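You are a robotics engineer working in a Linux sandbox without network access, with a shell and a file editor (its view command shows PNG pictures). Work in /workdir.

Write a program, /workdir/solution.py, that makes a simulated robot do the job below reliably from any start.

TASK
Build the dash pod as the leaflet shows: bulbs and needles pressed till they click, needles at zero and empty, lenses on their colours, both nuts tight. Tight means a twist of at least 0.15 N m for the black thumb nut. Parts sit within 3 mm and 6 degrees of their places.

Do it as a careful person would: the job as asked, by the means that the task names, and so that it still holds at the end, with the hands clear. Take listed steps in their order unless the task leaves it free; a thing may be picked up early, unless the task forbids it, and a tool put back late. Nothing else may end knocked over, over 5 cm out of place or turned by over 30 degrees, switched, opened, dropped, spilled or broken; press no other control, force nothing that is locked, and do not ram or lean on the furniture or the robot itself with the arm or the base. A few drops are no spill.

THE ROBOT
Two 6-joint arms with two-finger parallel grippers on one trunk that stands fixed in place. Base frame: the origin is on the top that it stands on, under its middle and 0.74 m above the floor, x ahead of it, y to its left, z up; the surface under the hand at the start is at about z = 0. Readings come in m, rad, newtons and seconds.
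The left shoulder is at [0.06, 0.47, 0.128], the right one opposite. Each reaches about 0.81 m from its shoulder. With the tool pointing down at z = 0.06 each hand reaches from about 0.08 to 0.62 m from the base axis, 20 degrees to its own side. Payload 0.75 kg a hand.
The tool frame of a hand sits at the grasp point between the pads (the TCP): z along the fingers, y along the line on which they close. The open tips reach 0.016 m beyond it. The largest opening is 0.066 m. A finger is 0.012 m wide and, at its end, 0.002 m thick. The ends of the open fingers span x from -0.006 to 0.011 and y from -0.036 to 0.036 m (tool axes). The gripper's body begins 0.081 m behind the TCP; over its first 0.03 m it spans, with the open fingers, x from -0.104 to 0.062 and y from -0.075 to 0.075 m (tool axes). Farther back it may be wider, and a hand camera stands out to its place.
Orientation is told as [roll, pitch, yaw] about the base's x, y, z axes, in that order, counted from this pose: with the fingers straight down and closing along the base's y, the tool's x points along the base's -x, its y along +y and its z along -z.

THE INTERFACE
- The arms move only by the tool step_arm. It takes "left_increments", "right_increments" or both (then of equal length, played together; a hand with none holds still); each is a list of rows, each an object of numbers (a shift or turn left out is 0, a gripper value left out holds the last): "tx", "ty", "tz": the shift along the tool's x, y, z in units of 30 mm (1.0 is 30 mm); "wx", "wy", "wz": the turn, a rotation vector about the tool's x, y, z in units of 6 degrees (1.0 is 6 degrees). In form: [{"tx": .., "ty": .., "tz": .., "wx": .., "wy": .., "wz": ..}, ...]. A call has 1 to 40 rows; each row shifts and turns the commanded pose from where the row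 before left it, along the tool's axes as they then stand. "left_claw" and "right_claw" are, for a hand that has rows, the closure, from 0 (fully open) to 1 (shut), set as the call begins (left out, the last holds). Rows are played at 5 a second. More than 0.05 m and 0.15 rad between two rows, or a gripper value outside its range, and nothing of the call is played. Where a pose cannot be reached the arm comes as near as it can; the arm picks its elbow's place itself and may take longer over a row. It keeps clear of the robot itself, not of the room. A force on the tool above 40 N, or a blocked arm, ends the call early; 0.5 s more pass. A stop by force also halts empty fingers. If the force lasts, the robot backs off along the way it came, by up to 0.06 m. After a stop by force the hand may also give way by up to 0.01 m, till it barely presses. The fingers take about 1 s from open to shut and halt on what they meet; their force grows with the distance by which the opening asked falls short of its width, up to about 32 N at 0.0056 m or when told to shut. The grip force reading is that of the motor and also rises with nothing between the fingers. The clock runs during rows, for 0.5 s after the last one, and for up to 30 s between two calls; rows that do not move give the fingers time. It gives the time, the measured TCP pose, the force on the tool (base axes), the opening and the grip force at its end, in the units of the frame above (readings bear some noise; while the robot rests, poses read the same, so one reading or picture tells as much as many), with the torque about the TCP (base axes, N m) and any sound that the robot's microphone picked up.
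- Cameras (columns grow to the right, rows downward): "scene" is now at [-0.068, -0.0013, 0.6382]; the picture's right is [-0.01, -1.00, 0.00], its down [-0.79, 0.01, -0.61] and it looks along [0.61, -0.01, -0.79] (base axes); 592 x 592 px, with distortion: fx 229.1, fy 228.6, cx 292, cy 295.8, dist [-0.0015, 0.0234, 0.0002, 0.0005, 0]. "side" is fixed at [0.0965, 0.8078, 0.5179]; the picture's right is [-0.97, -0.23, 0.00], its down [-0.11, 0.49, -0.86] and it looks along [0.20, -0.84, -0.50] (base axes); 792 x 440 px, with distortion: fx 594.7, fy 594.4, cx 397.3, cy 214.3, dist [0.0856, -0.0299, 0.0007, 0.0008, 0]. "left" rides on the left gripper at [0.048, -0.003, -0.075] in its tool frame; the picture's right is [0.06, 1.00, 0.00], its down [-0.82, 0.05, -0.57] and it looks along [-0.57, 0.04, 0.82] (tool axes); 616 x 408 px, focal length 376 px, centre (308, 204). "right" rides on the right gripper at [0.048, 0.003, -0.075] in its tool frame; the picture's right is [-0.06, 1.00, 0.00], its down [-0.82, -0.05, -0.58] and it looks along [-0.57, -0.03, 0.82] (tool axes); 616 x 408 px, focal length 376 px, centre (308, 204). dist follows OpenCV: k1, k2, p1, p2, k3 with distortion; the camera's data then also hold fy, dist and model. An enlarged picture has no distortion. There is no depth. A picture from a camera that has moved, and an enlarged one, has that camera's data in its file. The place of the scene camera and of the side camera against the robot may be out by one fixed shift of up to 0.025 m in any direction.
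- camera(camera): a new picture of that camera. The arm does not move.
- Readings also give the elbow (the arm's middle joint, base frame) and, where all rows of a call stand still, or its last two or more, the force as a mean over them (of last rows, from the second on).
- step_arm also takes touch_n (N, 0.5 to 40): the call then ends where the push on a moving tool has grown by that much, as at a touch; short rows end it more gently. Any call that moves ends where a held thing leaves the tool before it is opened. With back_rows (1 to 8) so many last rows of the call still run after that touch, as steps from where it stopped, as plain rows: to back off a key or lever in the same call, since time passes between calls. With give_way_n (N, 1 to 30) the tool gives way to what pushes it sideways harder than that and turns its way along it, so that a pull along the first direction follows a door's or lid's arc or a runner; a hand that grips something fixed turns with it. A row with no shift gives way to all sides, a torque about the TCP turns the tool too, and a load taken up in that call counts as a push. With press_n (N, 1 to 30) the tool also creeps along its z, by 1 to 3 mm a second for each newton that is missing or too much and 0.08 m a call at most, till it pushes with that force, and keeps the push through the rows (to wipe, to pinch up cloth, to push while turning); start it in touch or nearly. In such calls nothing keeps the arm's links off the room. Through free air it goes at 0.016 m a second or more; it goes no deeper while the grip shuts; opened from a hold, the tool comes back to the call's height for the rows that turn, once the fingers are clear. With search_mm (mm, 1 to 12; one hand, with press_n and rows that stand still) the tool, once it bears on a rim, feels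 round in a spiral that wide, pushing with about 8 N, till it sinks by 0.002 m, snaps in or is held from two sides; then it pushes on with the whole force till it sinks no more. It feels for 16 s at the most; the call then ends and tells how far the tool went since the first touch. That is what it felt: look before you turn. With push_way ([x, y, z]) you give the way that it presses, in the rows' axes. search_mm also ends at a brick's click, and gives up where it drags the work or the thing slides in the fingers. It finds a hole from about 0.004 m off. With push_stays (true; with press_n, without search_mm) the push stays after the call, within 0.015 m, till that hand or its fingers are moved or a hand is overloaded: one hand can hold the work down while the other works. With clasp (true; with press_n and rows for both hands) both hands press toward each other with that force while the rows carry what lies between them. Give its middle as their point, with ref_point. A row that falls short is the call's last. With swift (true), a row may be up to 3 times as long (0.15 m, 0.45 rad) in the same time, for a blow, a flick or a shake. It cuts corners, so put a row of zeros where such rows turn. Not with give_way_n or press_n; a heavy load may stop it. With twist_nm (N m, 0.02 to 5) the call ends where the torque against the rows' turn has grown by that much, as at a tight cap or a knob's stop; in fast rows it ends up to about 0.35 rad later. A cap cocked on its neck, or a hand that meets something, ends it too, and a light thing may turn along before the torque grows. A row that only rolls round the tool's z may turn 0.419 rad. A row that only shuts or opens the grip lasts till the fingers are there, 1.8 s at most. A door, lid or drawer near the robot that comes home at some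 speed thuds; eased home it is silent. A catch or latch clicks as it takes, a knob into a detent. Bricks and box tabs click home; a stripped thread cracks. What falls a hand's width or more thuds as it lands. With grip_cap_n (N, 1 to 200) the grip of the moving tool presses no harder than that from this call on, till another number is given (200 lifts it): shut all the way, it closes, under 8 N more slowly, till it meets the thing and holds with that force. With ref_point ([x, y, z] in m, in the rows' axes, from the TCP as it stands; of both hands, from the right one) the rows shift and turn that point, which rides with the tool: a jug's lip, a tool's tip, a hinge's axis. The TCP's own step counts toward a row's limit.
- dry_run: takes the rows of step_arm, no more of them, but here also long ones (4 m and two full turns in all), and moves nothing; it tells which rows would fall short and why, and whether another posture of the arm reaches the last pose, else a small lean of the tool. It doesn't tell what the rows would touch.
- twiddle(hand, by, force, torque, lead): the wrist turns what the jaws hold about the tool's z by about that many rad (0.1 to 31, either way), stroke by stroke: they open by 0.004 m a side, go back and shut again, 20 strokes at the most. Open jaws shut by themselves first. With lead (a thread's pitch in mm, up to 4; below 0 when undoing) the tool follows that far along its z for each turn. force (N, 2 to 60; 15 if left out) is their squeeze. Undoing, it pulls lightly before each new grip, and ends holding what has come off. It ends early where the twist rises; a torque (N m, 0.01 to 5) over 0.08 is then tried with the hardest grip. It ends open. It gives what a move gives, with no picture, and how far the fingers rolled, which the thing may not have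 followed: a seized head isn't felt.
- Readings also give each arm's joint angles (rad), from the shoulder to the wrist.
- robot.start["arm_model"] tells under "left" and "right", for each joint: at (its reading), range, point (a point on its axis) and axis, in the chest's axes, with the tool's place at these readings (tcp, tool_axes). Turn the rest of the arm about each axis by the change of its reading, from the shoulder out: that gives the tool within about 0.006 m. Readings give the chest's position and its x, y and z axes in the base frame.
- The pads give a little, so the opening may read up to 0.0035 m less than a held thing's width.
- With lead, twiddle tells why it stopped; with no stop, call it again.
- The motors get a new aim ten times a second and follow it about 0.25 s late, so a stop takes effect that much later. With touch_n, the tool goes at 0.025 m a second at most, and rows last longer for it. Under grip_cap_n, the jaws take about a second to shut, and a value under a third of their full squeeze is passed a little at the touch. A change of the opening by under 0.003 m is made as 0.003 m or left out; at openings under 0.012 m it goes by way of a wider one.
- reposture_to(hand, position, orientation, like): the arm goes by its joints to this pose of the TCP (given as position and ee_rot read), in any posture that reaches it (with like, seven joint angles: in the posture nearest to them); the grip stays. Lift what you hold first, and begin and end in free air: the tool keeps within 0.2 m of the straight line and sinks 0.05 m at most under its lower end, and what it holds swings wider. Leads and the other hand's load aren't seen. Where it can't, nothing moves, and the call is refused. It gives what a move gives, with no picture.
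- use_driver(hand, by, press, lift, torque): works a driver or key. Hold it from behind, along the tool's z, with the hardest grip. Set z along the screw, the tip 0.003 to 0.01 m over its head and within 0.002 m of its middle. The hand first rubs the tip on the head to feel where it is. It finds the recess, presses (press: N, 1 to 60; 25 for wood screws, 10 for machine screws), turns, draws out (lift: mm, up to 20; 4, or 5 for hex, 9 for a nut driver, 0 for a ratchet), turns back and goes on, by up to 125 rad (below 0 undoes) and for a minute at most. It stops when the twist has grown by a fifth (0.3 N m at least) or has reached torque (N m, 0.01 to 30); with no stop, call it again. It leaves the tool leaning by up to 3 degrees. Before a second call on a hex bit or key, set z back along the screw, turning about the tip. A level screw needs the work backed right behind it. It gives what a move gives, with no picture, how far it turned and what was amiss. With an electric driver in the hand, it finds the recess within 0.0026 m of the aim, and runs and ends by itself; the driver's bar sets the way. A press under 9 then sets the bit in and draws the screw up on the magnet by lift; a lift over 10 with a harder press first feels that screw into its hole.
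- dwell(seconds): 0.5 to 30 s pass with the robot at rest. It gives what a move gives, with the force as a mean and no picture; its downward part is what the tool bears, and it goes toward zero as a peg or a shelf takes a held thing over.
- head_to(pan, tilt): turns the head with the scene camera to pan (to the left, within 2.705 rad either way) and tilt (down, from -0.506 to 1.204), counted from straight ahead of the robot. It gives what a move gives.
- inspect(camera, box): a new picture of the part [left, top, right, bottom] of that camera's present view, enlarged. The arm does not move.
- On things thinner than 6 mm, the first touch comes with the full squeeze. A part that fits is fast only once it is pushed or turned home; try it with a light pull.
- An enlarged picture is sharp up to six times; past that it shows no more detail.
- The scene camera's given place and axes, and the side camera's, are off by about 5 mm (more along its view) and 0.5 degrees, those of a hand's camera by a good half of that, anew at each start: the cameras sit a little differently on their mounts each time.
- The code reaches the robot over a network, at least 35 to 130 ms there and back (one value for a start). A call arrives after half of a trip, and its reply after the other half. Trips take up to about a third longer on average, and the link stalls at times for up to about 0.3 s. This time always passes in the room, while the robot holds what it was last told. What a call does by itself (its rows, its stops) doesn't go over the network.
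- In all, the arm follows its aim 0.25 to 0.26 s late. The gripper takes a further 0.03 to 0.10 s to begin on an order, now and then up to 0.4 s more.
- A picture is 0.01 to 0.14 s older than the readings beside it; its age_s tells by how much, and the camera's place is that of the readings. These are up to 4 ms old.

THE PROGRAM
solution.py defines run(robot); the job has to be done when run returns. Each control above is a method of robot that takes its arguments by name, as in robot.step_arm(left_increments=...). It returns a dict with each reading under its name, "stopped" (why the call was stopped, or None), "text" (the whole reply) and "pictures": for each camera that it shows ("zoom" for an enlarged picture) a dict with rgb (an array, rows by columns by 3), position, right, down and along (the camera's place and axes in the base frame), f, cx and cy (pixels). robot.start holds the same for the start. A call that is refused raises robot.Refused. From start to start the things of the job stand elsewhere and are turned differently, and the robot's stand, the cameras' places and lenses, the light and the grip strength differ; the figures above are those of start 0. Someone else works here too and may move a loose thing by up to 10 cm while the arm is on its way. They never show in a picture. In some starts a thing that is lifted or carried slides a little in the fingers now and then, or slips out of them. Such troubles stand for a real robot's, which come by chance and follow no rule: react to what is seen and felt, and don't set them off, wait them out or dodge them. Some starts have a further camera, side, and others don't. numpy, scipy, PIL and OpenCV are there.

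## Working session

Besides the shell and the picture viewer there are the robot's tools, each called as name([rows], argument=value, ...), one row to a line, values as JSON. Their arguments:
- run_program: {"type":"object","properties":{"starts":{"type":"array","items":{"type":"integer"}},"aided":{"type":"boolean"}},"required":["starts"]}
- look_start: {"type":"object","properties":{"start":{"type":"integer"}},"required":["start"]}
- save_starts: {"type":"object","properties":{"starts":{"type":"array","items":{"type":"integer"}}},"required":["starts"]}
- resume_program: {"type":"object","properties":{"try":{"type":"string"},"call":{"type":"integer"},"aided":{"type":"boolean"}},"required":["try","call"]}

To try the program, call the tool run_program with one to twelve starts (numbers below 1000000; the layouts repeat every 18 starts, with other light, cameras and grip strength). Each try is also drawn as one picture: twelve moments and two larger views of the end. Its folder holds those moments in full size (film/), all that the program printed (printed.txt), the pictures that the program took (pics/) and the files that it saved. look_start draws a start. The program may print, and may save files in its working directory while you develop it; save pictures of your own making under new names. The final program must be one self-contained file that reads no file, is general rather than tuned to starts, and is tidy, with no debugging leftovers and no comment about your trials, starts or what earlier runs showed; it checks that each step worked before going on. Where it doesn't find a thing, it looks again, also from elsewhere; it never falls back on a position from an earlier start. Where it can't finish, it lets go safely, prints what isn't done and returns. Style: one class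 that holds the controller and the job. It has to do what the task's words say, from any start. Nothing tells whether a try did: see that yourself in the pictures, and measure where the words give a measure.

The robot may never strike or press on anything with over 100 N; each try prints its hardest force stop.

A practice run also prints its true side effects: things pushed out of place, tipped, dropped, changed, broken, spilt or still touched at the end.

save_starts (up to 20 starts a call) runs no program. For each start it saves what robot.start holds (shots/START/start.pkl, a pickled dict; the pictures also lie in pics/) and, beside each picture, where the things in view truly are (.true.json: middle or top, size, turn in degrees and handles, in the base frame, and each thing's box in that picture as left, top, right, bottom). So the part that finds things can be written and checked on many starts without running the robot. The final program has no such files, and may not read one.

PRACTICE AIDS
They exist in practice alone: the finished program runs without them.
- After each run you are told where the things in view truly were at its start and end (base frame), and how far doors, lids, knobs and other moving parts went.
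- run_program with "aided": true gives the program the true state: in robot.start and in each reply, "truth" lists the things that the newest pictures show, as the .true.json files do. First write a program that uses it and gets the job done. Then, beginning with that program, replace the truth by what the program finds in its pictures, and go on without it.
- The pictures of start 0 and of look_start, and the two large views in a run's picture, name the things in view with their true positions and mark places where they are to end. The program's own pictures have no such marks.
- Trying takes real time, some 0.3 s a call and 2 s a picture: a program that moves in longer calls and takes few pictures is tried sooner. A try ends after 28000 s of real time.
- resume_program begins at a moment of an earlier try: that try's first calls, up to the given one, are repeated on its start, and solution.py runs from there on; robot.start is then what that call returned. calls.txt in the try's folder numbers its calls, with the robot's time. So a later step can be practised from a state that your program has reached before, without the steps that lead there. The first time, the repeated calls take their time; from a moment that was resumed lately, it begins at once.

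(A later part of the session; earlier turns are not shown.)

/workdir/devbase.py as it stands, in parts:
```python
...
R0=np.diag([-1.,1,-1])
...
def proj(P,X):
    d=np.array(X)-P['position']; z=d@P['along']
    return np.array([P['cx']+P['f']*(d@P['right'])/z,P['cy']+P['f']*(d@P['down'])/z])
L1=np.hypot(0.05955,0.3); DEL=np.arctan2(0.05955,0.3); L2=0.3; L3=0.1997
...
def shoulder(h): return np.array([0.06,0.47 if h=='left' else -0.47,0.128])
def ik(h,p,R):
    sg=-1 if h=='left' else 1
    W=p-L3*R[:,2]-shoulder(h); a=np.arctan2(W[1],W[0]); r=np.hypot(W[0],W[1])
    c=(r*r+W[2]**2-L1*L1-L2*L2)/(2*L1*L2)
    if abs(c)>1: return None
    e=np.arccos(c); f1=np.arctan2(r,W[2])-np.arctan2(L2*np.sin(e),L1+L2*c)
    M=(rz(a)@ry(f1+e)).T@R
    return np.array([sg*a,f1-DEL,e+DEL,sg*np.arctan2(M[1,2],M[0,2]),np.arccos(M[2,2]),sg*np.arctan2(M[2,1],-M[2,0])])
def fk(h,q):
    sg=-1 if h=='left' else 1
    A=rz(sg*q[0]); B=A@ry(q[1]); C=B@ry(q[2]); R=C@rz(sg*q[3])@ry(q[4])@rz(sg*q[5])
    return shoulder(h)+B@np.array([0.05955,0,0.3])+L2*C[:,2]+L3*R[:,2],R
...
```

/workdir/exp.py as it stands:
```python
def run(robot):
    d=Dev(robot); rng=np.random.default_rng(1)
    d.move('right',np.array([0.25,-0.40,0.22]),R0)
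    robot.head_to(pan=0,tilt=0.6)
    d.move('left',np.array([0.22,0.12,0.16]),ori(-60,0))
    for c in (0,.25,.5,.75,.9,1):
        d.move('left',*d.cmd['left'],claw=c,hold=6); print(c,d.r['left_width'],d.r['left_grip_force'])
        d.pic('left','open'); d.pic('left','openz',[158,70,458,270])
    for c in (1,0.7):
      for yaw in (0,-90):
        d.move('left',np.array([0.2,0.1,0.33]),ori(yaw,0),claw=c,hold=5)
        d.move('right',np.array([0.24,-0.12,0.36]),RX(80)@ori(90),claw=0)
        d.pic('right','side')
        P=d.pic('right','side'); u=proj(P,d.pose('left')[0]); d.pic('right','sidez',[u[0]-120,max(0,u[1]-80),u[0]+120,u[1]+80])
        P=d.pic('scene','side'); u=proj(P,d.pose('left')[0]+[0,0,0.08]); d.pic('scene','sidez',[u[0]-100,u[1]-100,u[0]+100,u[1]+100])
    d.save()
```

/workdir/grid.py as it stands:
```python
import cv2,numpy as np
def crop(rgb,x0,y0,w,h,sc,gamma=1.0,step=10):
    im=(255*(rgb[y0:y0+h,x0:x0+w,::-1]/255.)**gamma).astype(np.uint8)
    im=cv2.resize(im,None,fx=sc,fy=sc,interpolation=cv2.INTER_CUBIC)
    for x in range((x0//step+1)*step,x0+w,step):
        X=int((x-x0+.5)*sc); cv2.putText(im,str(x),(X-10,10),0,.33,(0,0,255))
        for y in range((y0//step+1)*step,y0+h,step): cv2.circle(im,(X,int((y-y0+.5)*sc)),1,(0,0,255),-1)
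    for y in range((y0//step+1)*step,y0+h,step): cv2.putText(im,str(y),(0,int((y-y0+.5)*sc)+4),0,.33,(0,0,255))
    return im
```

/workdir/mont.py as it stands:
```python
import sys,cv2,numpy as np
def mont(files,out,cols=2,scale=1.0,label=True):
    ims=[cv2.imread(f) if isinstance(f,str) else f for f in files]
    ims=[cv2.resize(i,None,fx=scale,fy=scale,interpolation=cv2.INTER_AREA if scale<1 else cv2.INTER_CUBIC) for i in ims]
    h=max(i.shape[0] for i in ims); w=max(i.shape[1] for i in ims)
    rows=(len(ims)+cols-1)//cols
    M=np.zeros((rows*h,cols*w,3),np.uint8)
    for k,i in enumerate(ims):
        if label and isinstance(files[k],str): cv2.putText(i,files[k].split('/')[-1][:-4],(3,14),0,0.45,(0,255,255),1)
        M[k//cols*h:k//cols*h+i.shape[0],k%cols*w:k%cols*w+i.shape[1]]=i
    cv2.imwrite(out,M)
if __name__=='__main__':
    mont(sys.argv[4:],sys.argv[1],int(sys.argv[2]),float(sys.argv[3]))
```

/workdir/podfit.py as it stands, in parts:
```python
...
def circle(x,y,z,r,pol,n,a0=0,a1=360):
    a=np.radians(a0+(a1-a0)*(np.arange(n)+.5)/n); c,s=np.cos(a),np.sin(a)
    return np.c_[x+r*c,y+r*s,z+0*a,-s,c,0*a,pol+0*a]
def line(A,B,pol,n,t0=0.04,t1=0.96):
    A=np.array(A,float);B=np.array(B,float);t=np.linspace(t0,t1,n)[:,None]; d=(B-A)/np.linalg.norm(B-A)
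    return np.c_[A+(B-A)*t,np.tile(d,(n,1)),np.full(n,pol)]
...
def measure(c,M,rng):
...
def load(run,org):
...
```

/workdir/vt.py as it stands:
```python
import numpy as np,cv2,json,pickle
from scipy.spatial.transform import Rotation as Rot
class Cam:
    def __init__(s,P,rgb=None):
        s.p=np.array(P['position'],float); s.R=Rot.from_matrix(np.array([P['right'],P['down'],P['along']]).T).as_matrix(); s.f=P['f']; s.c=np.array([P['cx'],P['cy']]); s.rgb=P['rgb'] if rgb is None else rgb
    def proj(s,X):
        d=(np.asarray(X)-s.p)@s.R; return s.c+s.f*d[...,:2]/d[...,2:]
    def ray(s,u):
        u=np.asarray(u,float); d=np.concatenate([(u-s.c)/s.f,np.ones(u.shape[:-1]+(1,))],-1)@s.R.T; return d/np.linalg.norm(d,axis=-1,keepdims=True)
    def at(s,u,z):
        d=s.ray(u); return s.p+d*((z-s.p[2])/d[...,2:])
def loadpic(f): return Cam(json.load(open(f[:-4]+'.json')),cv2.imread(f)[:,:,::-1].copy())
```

View /workdir/tmp/a.png

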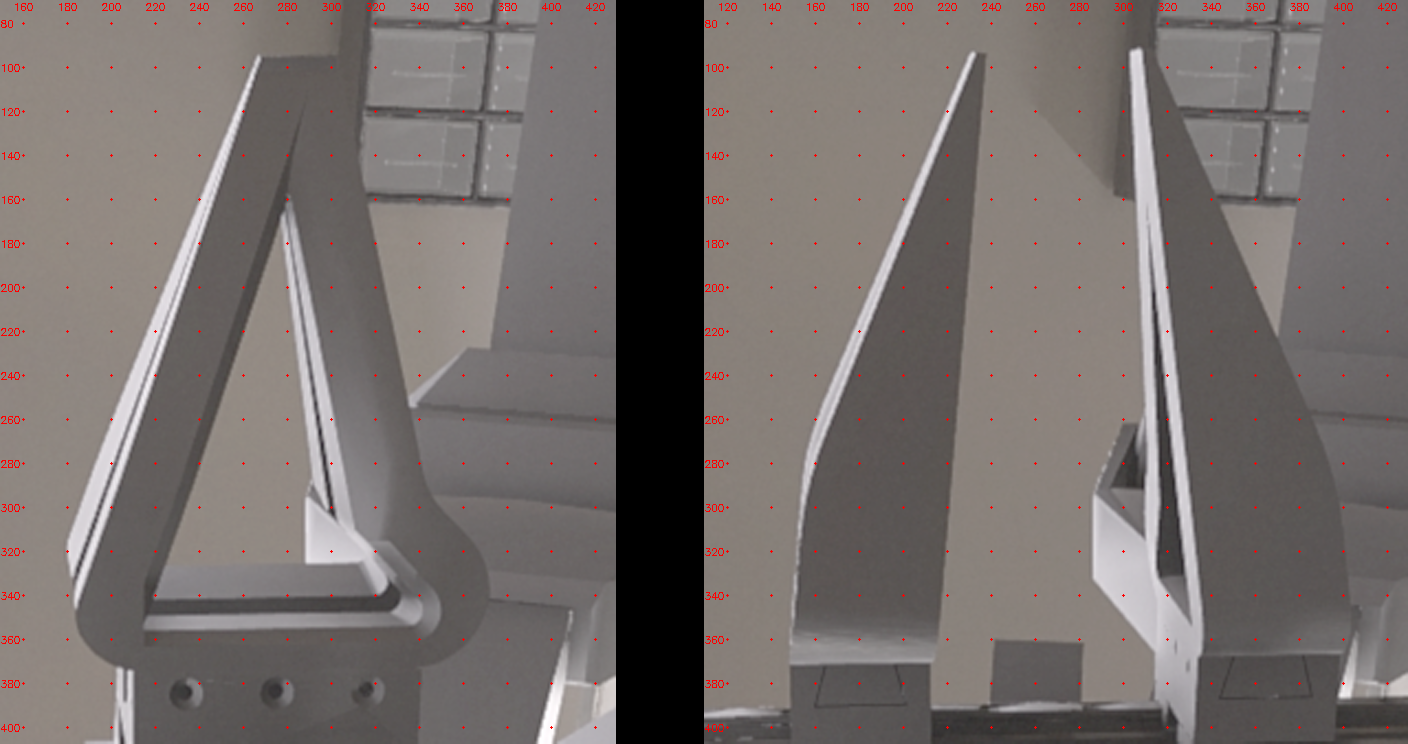

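```bash
cd /workdir; python3 -c "
import pickle,numpy as np,cv2
from mont import mont
from grid import crop
from vt import *
from devbase import *
np.set_printoptions(precision=1,suppress=True)
L=pickle.load(open('runs/009_start7/log.pkl','rb'))
CAL={'left':([1.3,0.48,-0.53,-3.31,-0.15,0.11],[.85,.62,-2.08],[.04,0,0]),'right':([1.23,.13,-.02,-2.5,-.66,-3.32],[-.18,.82,1.06],[.1,.25,0])}
def rd(e,h): return np.array(e['r'][h+'_position']),Rot.from_euler('xyz',e['r'][h+'_ee_rot']).as_matrix()@R0
def tr(e,h): return fk(h,ik(h,*rd(e,h))+np.radians(CAL[h][0]))
def camin(e,h):
    k=e['cam'];c=Cam(e['pic']);p,R=rd(e,k); cp=R.T@(c.p-p)+np.array(CAL[k][1])*1e-3; cR=Rot.from_rotvec(np.radians(CAL[k][2])).as_matrix()@R.T@c.R
    p,R=tr(e,k);p1,R1=tr(e,h); c.p=R1.T@(p+R@cp-p1); c.R=R1.T@R@cR; c.c=c.c-.5; return c
Z=[e for e in L if e['tag']=='sidez']
def on(c,u,ax,v): d=c.ray(u); return (c.p+d*(v*1e-3-c.p[ax])/d[ax])*1e3
c=camin(Z[0],'left')
for u,y in [((267,95),-1),((302,94.5),-1),((183,345),-24),((210,371),-24),((345,297),-24),((371,335),-24),((341,371),-24),((215,400),-24),((340,400),-24)]: print(u,on(c,u,1,y))
c=camin(Z[6],'left')
for u,x in [((237,93),-6),((231,93),-6),((216,355),-28),((163,260),-20),((152,320),-26),((149,370),-28),((303,92),6),((309,91),0),((380,235),-18),((398,300),-24),((334,350),-28),((287,295),27)]: print(u,on(c,u,0,x))
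Y=[e for e in L if e['tag']=='openz']; print(camin(Y[0],'left').p*1e3,[e['r']['left_width'] for e in Y])
mont([crop(Y[0]['pic']['rgb'],0,80,110,160,4,.55),crop(Y[0]['pic']['rgb'],500,100,110,160,4,.55),crop(Y[3]['pic']['rgb'],170,90,110,160,4,.55),crop(Y[3]['pic']['rgb'],340,100,110,160,4,.55)],'tmp/a.png',4)
"
```

```text
(267, 95) [-0.8 -1.  16.7]
(302, 94.5) [ 9.3 -1.  16.6]
(183, 345) [-26.7 -24.  -50. ]
(210, 371) [-18.9 -24.  -57.8]
(345, 297) [ 19.8 -24.  -37.5]
(371, 335) [ 27.8 -24.  -48.6]
(341, 371) [ 19.6 -24.  -58.9]
(215, 400) [-17.5 -24.  -66.6]
(340, 400) [ 19.7 -24.  -67.7]
(237, 93) [-6.   9.8 16.7]
(231, 93) [-6.  11.4 16.7]
(216, 355) [-28.   17.3 -52.3]
(163, 260) [-20.   31.7 -26.5]
(152, 320) [-26.   35.3 -42.2]
(149, 370) [-28.   36.6 -56.1]
(303, 92) [  6.  -10.4  16.8]
(309, 91) [ -0.  -11.2  16.8]
(380, 235) [-18.  -29.8 -21.6]
(398, 300) [-24.  -34.6 -39. ]
(334, 350) [-28.  -16.3 -51.9]
(287, 295) [ 27.   -9.6 -44.6]
[ 47.9  -3.  -76.1] [0.066, 0.0501, 0.033, 0.0171, 0.006, 0.0]
```

View /workdir/tmp/a.png

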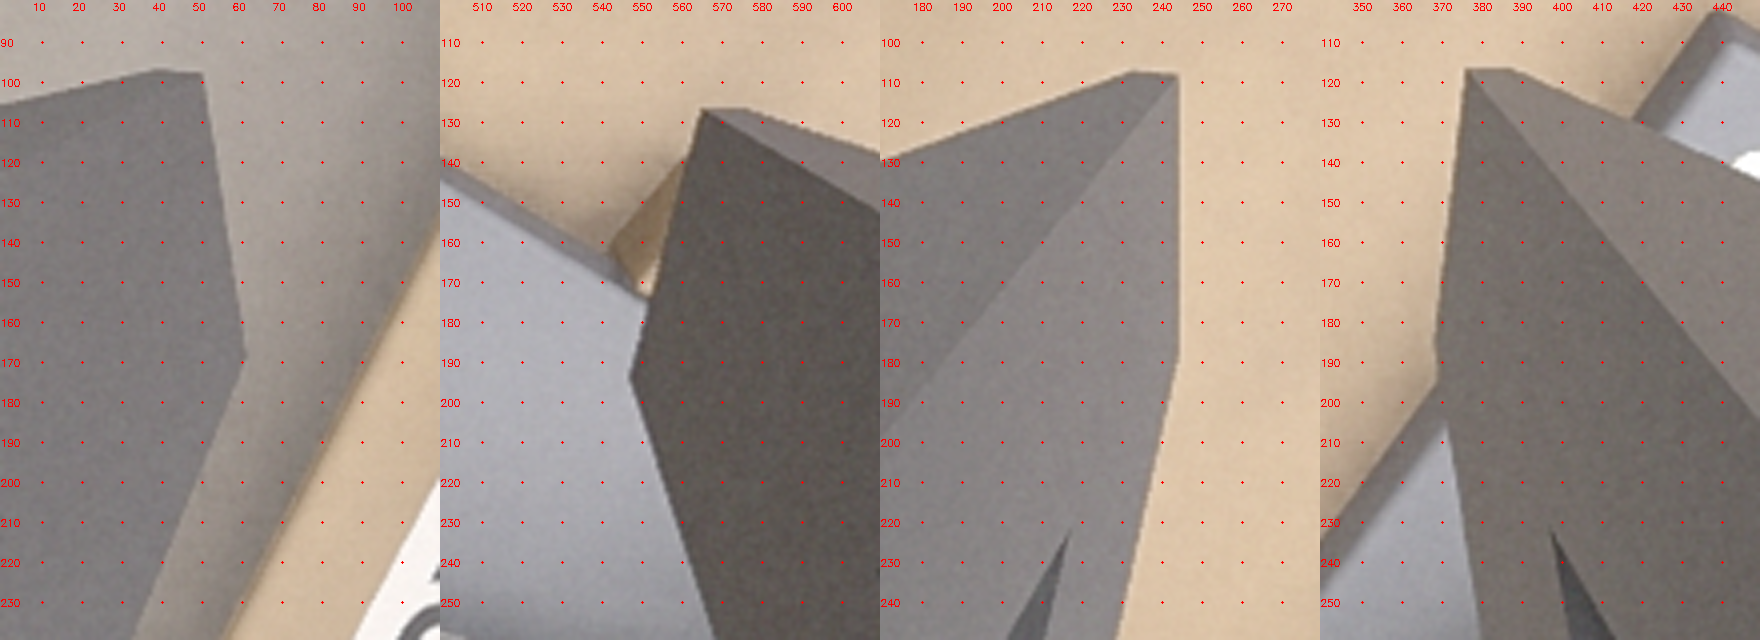

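```bash
cd /workdir; cat > fingfit.py <<'EOF'
from podfit import *
from devbase import R0,fk,ik
L=pickle.load(open('runs/009_start7/log.pkl','rb'))
def camtool(P,r,h,d=(0,0,0),w=(0,0,0)):
    c=Cam(P);p=np.array(r[h+'_position']);R=Rot.from_euler('xyz',r[h+'_ee_rot']).as_matrix()@R0
    c.p=R.T@(c.p-p)+np.array(d)*1e-3; c.R=Rot.from_rotvec(np.radians(w)).as_matrix()@R.T@c.R; c.c=c.c-.5; c.mask=None
    c.img=cv2.GaussianBlur(c.rgb.astype(np.float32),(0,0),.7); c.w=r[h+'_width']; return c
def fmodel(x,w):
    xa,xb,zt,ya,yo,xd,yd,xe,ye=x; out=[]
    for s in(1,-1):
        V=lambda a,b,c:np.array([a,s*(w*500+b),c])
        A,A2,B,D,E=V(xa,ya,zt),V(xa,yo,zt),V(xb,ya,zt),V(xd,yd,-50),V(xe,ye,-25)
        out+=[line(A,B,0,10,.1,.9),line(B,D,0,20,.03,.45),line(A2,E,0,20,.03,.55),line(A,A2,0,2,.35,.65)]
    M=np.vstack(out);M[:,:3]*=1e-3; return M
if __name__=='__main__':
  C=[camtool(e['pic'],e['r'],'left',[.85,.62,-2.08],[.04,0,0]) for e in L if e['tag'] in('open','openz') and e['r']['left_width']>0.005]
  x=np.array([9.3,-.8,16.7,-.1,1.3,-27,7,19,21.5,0,0,0,0])
  p0=C[0].p.copy();R00=C[0].R.copy()
  def setc(x):
    for c in C: c.p=p0+np.array([0,x[9]*1e-3,0]); c.R=Rot.from_rotvec([x[10]*1e-3,0,x[11]*1e-3]).as_matrix()@R00
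  for rng in(14,10,6,4,3,2,2):
    obs=[]; setc(x)
    for c in C:
        M=fmodel(x[:9],c.w); u=c.proj(M[:,:3]); ok=(u>5).all(1)&(u<[610,402]).all(1); obs.append((ok,)+measure(c,M[ok],rng))
    def f(x):
        setc(x); return np.r_[np.concatenate([((v-c.proj(fmodel(x[:9],c.w)[ok,:3]))*n).sum(1)*w for c,(ok,v,n,w) in zip(C,obs)]),x[10:]*.1]
    r=least_squares(f,x,loss='cauchy',f_scale=rng/6); x=r.x; print(x,np.median(np.abs(r.fun)))
  from mont import mont
  ims=[]
  for c in (C[0],C[3],C[6],C[7]):
    im=c.rgb[:,:,::-1].copy()
    for u in c.proj(fmodel(x[:9],c.w)[:,:3]): cv2.circle(im,tuple((u*16).astype(int).tolist()),16,(0,0,255),-1,cv2.LINE_AA,4)
    ims.append(im)
  mont(ims,'tmp/a.png',2)
  c=C[6]
  for u,xx in (((470,205),None),): pass
EOF
python3 fingfit.py
```

```text
[  8.43  -1.68  15.92  -0.12   1.2  -25.26   6.48  14.68  27.85   0.16  -0.88   1.92   0.  ] 0.2547606644291331
[  8.4   -1.67  15.89  -0.12   1.54 -24.99   6.41  16.8   17.89   0.22   0.16   1.33   0.  ] 0.186980845298373
[  8.4   -1.67  15.89  -0.12   1.48 -24.94   6.42  16.27  20.18   0.23   0.31   1.28   0.  ] 0.16786025569462676
[  8.4   -1.68  15.89  -0.12   1.49 -24.94   6.43  16.21  20.43   0.23   0.35   1.21   0.  ] 0.16822686314211927
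[  8.4   -1.68  15.9   -0.11   1.5  -24.94   6.43  16.2   20.45   0.23   0.37   1.21   0.  ] 0.15887527020934547
[  8.39  -1.68  15.91  -0.11   1.54 -24.97   6.44  16.17  20.52   0.23   0.29   1.19   0.  ] 0.1494066103835358
[  8.39  -1.69  15.9   -0.11   1.55 -24.96   6.44  16.17  20.52   0.23   0.3    1.21   0.  ] 0.1484680575657414
```

View /workdir/tmp/a.png

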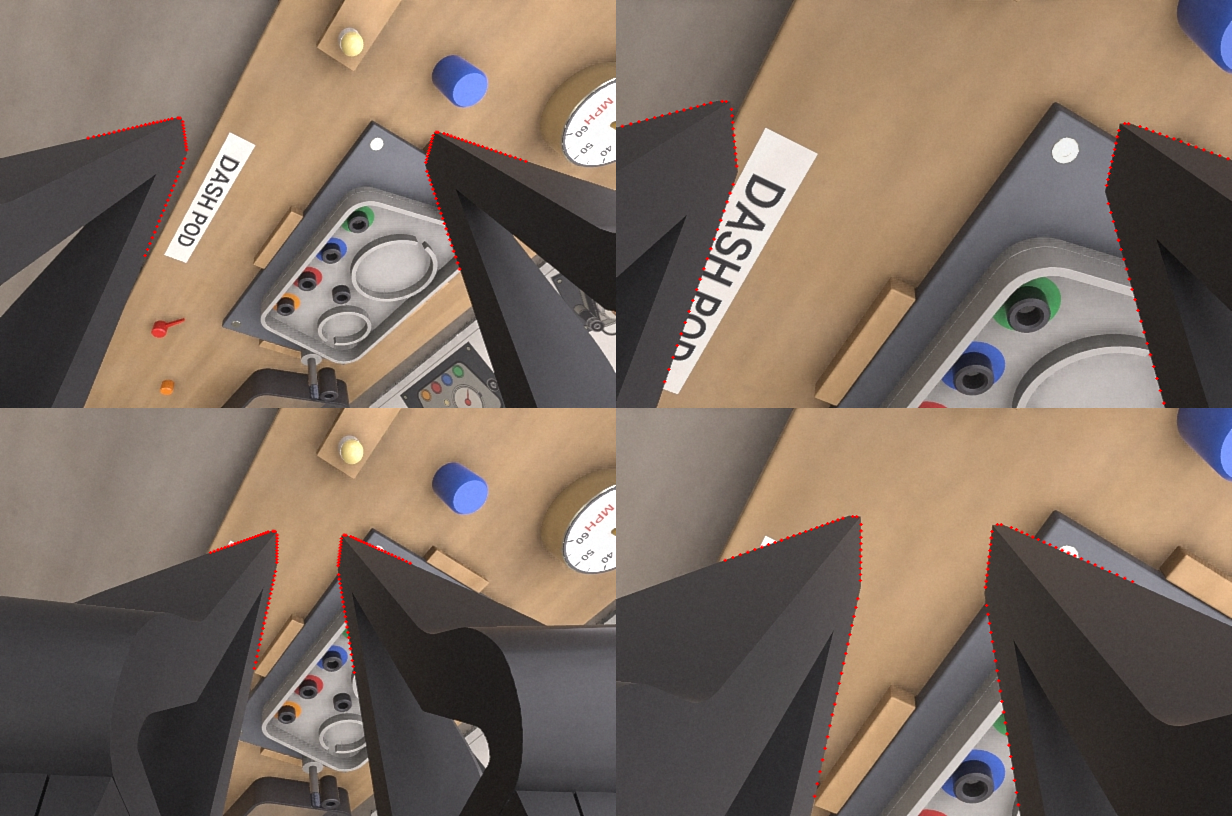

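```bash
cd /workdir
cat > kinerr3.py <<'EOF'
from devbase import *
from scipy.optimize import least_squares
np.set_printoptions(precision=2,suppress=True,linewidth=200)
out=pickle.load(open('tmp/kin.pkl','rb'))
lg=lambda R:Rot.from_matrix(R).as_rotvec()
for st,D in out.items():
  mv=pickle.load(open(f'runs/005_start{st}/mv.pkl','rb'))
  for h in('left','right'):
    E=[d for d in D if d['h']==h]
    T=[(np.array(d['r'][h+'_position']),Rot.from_euler('xyz',d['r'][h+'_ee_rot']).as_matrix()@R0) for d in E]
    Q=np.array([ik(h,*t) for t in T]); S={}; s=np.zeros(6)
    for m in mv:
        if m['h']==h: s=np.clip(s+(m['qr']-m['qb'])/0.002,-1,1); S[m['r']['time']]=s.copy()
    S=np.array([S[d['r']['time']] for d in E])
    cp=np.array([R.T@(d['p0']-p) for d,(p,R) in zip(E,T)]).mean(0); cR=Rot.from_matrix([R.T@d['R0'] for d,(p,R) in zip(E,T)]).mean().as_matrix()
    def res(x,mode):
        o=[]
        for q,d,s in zip(Q,E,S):
            dq=x[:6].copy()
            if mode in(1,3): dq=dq+x[12:18]*s
            if mode>1:
                W=fk(h,q); r=np.hypot(*(W[0]-.1*W[1][:,2]-shoulder(h))[:2]); dq[1]+=x[18]*(r-.45); dq[2]+=x[19]*(r-L1*np.sin(q[1]+DEL)-.3)
            p,R=fk(h,q+dq); pc=p+R@(cp+x[6:9])+(x[20:23] if mode>1 else 0); Rc=R@Rot.from_rotvec(x[9:12]).as_matrix()@cR
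            o.append(np.r_[(pc-d['p'])*1e3,lg(Rc@d['R'].T)*250])
        return np.r_[np.ravel(o),x[6:9]/.003*.3,x[9:12]/.005*.3,x[12:]*.1]
    print('==',st,h)
    for mode in(1,2,3):
        r=least_squares(res,np.zeros(23),args=(mode,)); e=r.fun[:6*len(E)].reshape(-1,6)
        print(mode,'cam',r.x[6:9]*1e3,'back mrad',r.x[12:18]*1e3,'grav',r.x[18:20]*1e3,'base',r.x[20:]*1e3,'rms mm',e[:,:3].std(0),'deg',np.degrees(e[:,3:].std(0)/250))
EOF
python3 kinerr3.py
```

```text
== 0 left
1 cam [-1.42 -1.16  3.88] back mrad [-0.28 -0.37  0.3   0.16  0.18 -0.34] grav [0. 0.] base [0. 0. 0.] rms mm [0.41 0.58 0.45] deg [0.11 0.08 0.05]
2 cam [-1.18 -1.51  5.21] back mrad [-0. -0. -0.  0.  0.  0.] grav [-2.74 -9.19] base [5.05 0.28 0.59] rms mm [0.13 0.15 0.13] deg [0.03 0.03 0.03]
3 cam [-1.17 -1.51  5.22] back mrad [-0.01  0.04  0.12 -0.01  0.04 -0.12] grav [-2.68 -8.34] base [5.02 0.27 0.58] rms mm [0.13 0.15 0.13] deg [0.03 0.03 0.03]
== 0 right
1 cam [-0.95  3.54  1.08] back mrad [-0.3  -0.75 -0.37  0.1  -0.09  0.2 ] grav [0. 0.] base [0. 0. 0.] rms mm [0.34 0.66 0.74] deg [0.15 0.07 0.07]
2 cam [-0.75  3.81  1.8 ] back mrad [-0.  0.  0. -0.  0.  0.] grav [10.65 77.7 ] base [ 5.05 -0.35 -0.41] rms mm [0.22 0.25 0.6 ] deg [0.06 0.04 0.07]
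3 cam [-0.75  3.82  1.82] back mrad [-0.07 -0.23  0.08 -0.27  0.33  0.14] grav [12.91 79.08] base [ 5.   -0.37 -0.26] rms mm [0.22 0.25 0.58] deg [0.06 0.04 0.07]
== 7 left
1 cam [ 0.83  0.61 -2.16] back mrad [-0.08 -0.28 -0.08  0.1  -0.06 -0.03] grav [0. 0.] base [0. 0. 0.] rms mm [0.46 0.23 0.27] deg [0.06 0.09 0.04]
2 cam [ 1.12  0.97 -1.44] back mrad [-0. -0.  0.  0. -0. -0.] grav [ 1.8  19.98] base [-1.62 -2.66  0.55] rms mm [0.11 0.17 0.19] deg [0.03 0.05 0.03]
3 cam [ 1.12  0.97 -1.44] back mrad [-0.06  0.02  0.04 -0.11  0.15 -0.15] grav [ 1.73 23.13] base [-1.67 -2.66  0.59] rms mm [0.12 0.17 0.19] deg [0.04 0.05 0.03]
== 7 right
1 cam [-0.18  0.82  1.16] back mrad [ 0.05  0.24  0.14 -0.28  0.1  -0.12] grav [0. 0.] base [0. 0. 0.] rms mm [0.19 0.36 0.27] deg [0.09 0.06 0.04]
2 cam [-0.18  0.39  0.64] back mrad [-0.  0.  0. -0.  0.  0.] grav [ -1.45 -21.42] base [-3.34  1.81 -0.81] rms mm [0.11 0.18 0.22] deg [0.03 0.03 0.04]
3 cam [-0.18  0.39  0.68] back mrad [ 0.06  0.04 -0.08 -0.08 -0.14 -0.08] grav [ -1.75 -23.37] base [-3.31  1.85 -0.85] rms mm [0.11 0.17 0.22] deg [0.03 0.03 0.04]
```

```bash
cd /workdir && ls -la && cat devbase.py && cat mk.sh
```

```text
total 108
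drwxr-xr-x  7 agent agent 4096 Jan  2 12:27 .
drwxr-xr-x 22 root  root  4096 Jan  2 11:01 ..
-rw-r--r--  1 agent agent 3881 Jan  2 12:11 devbase.py
-rw-r--r--  1 agent agent  911 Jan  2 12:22 exp.py
-rw-r--r--  1 agent agent 1952 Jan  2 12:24 fingfit.py
-rw-r--r--  1 agent agent  566 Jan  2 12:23 grid.py
-rw-r--r--  1 agent agent 1197 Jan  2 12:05 kin.py
-rw-r--r--  1 agent agent  521 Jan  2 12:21 kinerr.py
-rw-r--r--  1 agent agent 1768 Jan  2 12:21 kinerr2.py
-rw-r--r--  1 agent agent 1691 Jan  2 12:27 kinerr3.py
-rw-r--r--  1 agent agent  134 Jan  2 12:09 mk.sh
-rw-r--r--  1 agent agent  749 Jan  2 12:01 mont.py
drwxr-xr-x  2 agent agent 4096 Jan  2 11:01 pics
-rw-r--r--  1 agent agent  788 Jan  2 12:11 plot.py
-rw-r--r--  1 agent agent 9113 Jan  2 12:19 podfit.py
-rw-r--r--  1 agent agent 1621 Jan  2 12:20 podfit2.py
-rw-r--r--  1 agent agent 1809 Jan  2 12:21 podfit3.py
drwxr-xr-x 11 agent agent 4096 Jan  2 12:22 runs
drwxr-xr-x 20 agent agent 4096 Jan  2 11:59 shots
-rw-r--r--  1 agent agent 4837 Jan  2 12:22 solution.py
drwxr-xr-x  3 agent agent 4096 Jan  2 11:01 start0
drwxr-xr-x  2 agent agent 4096 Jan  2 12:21 tmp
-rw-r--r--  1 agent agent  759 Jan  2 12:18 vt.py
import numpy as np, pickle, time, os
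from scipy.spatial.transform import Rotation as Rot
R0=np.diag([-1.,1,-1])
def RZ(a): return Rot.from_euler('z',a,degrees=True).as_matrix()
def RY(a): return Rot.from_euler('y',a,degrees=True).as_matrix()
def RX(a): return Rot.from_euler('x',a,degrees=True).as_matrix()
def ori(yaw=0,pitch=0,roll=0): return RZ(yaw)@RY(pitch)@RX(roll)@R0
CAMP=np.array([0.048,0,-0.075])
class Dev:
    def __init__(s,robot):
        s.rb=robot; s.r=robot.start; s.log=[]; s.cmd={h:s.pose(h) for h in ('left','right')}; s.t0=time.time()
    def pose(s,h):
        return np.array(s.r[h+'_position']), Rot.from_euler('xyz',s.r[h+'_ee_rot']).as_matrix()@R0
    def rows(s,p,R,p1,R1,step=0.04,turn=0.13):
        rv=Rot.from_matrix(R.T@R1).as_rotvec()
        n=int(max(1,np.ceil(np.linalg.norm(p1-p)/step),np.ceil(np.linalg.norm(rv)/turn)))
        out=[]
        for i in range(n):
            Ri=R@Rot.from_rotvec(rv*i/n).as_matrix()
            t=Ri.T@(p1-p)/n/0.03; w=rv/n/np.radians(6)
            out.append(dict(tx=t[0],ty=t[1],tz=t[2],wx=w[0],wy=w[1],wz=w[2]))
        return out
    def move(s,h,p1,R1,hold=2,frm='cmd',step=0.04,claw=None,**kw):
        p,R=s.cmd[h] if frm=='cmd' else s.pose(h)
        rows=s.rows(p,R,np.array(p1,float),R1,step)+[{'tx':0}]*hold
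        if claw is not None: kw[h+'_claw']=claw
        s.r=s.rb.step_arm(**{h+'_increments':rows},**kw)
        s.cmd[h]=(np.array(p1,float),R1)
        p,R=s.pose(h)
        print('%s t=%.1f real=%.1f err'%(h,s.r['time'],time.time()-s.t0),np.round((p-p1)*1e3,1),np.round(np.degrees(Rot.from_matrix(R@R1.T).as_rotvec()),2),'F',s.r[h+'_ft_force'],'w',s.r[h+'_width'],s.r[h+'_grip_force'],s.r['stopped'] or '')
        return s.r
    def pic(s,cam,tag='',box=None):
        r=s.rb.camera(camera=cam) if box is None else s.rb.inspect(camera=cam,box=[float(b) for b in box])
        P=r['pictures'][cam if box is None else 'zoom']
        s.log.append(dict(tag=tag,cam=cam,box=box,r={k:v for k,v in s.r.items() if k not in('pictures','text')},pic=P,truth=r.get('truth')))
        return P
    def save(s): pickle.dump(s.log,open('log.pkl','wb'))
def proj(P,X):
    d=np.array(X)-P['position']; z=d@P['along']
    return np.array([P['cx']+P['f']*(d@P['right'])/z,P['cy']+P['f']*(d@P['down'])/z])
L1=np.hypot(0.05955,0.3); DEL=np.arctan2(0.05955,0.3); L2=0.3; L3=0.1997
LIM=np.array([[-3.05,3.05],[-1.81,1.22],[0.2,3.1],[-3.05,3.05],[-1.83,2.199],[-3.05,3.05]])
def rz(a): c,s=np.cos(a),np.sin(a); return np.array([[c,-s,0],[s,c,0],[0,0,1]])
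def ry(a): c,s=np.cos(a),np.sin(a); return np.array([[c,0,s],[0,1,0],[-s,0,c]])
def shoulder(h): return np.array([0.06,0.47 if h=='left' else -0.47,0.128])
def ik(h,p,R):
    sg=-1 if h=='left' else 1
    W=p-L3*R[:,2]-shoulder(h); a=np.arctan2(W[1],W[0]); r=np.hypot(W[0],W[1])
    c=(r*r+W[2]**2-L1*L1-L2*L2)/(2*L1*L2)
    if abs(c)>1: return None
    e=np.arccos(c); f1=np.arctan2(r,W[2])-np.arctan2(L2*np.sin(e),L1+L2*c)
    M=(rz(a)@ry(f1+e)).T@R
    return np.array([sg*a,f1-DEL,e+DEL,sg*np.arctan2(M[1,2],M[0,2]),np.arccos(M[2,2]),sg*np.arctan2(M[2,1],-M[2,0])])
def fk(h,q):
    sg=-1 if h=='left' else 1
    A=rz(sg*q[0]); B=A@ry(q[1]); C=B@ry(q[2]); R=C@rz(sg*q[3])@ry(q[4])@rz(sg*q[5])
    return shoulder(h)+B@np.array([0.05955,0,0.3])+L2*C[:,2]+L3*R[:,2],R
def okq(q,m=0.1): return q is not None and (q>LIM[:,0]+m).all() and (q<LIM[:,1]-m).all() and q[2]>0.45 and q[4]>0.3
def path_ok(h,p,R,p1,R1):
    rv=Rot.from_matrix(R.T@R1).as_rotvec(); q0=ik(h,p,R)
    for t in np.linspace(0.05,1,20):
        q=ik(h,p+(p1-p)*t,R@Rot.from_rotvec(rv*t).as_matrix())
        if not okq(q) or np.abs(q-q0).max()>1: return False
        q0=q
    return True
def jac(h,q):
    p,R=fk(h,q); J=np.zeros((6,6))
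    for j in range(6):
        p1,R1=fk(h,q+np.eye(6)[j]*1e-6); J[:3,j]=(p1-p)/1e-6; J[3:,j]=Rot.from_matrix(R1@R.T).as_rotvec()/1e-6
    return J
cat devbase.py exp.py | sed "s/        print('%s t=/        if s.r['stopped'] or 'reach' in s.r['text']: print('%s t=/" > solution.py
```

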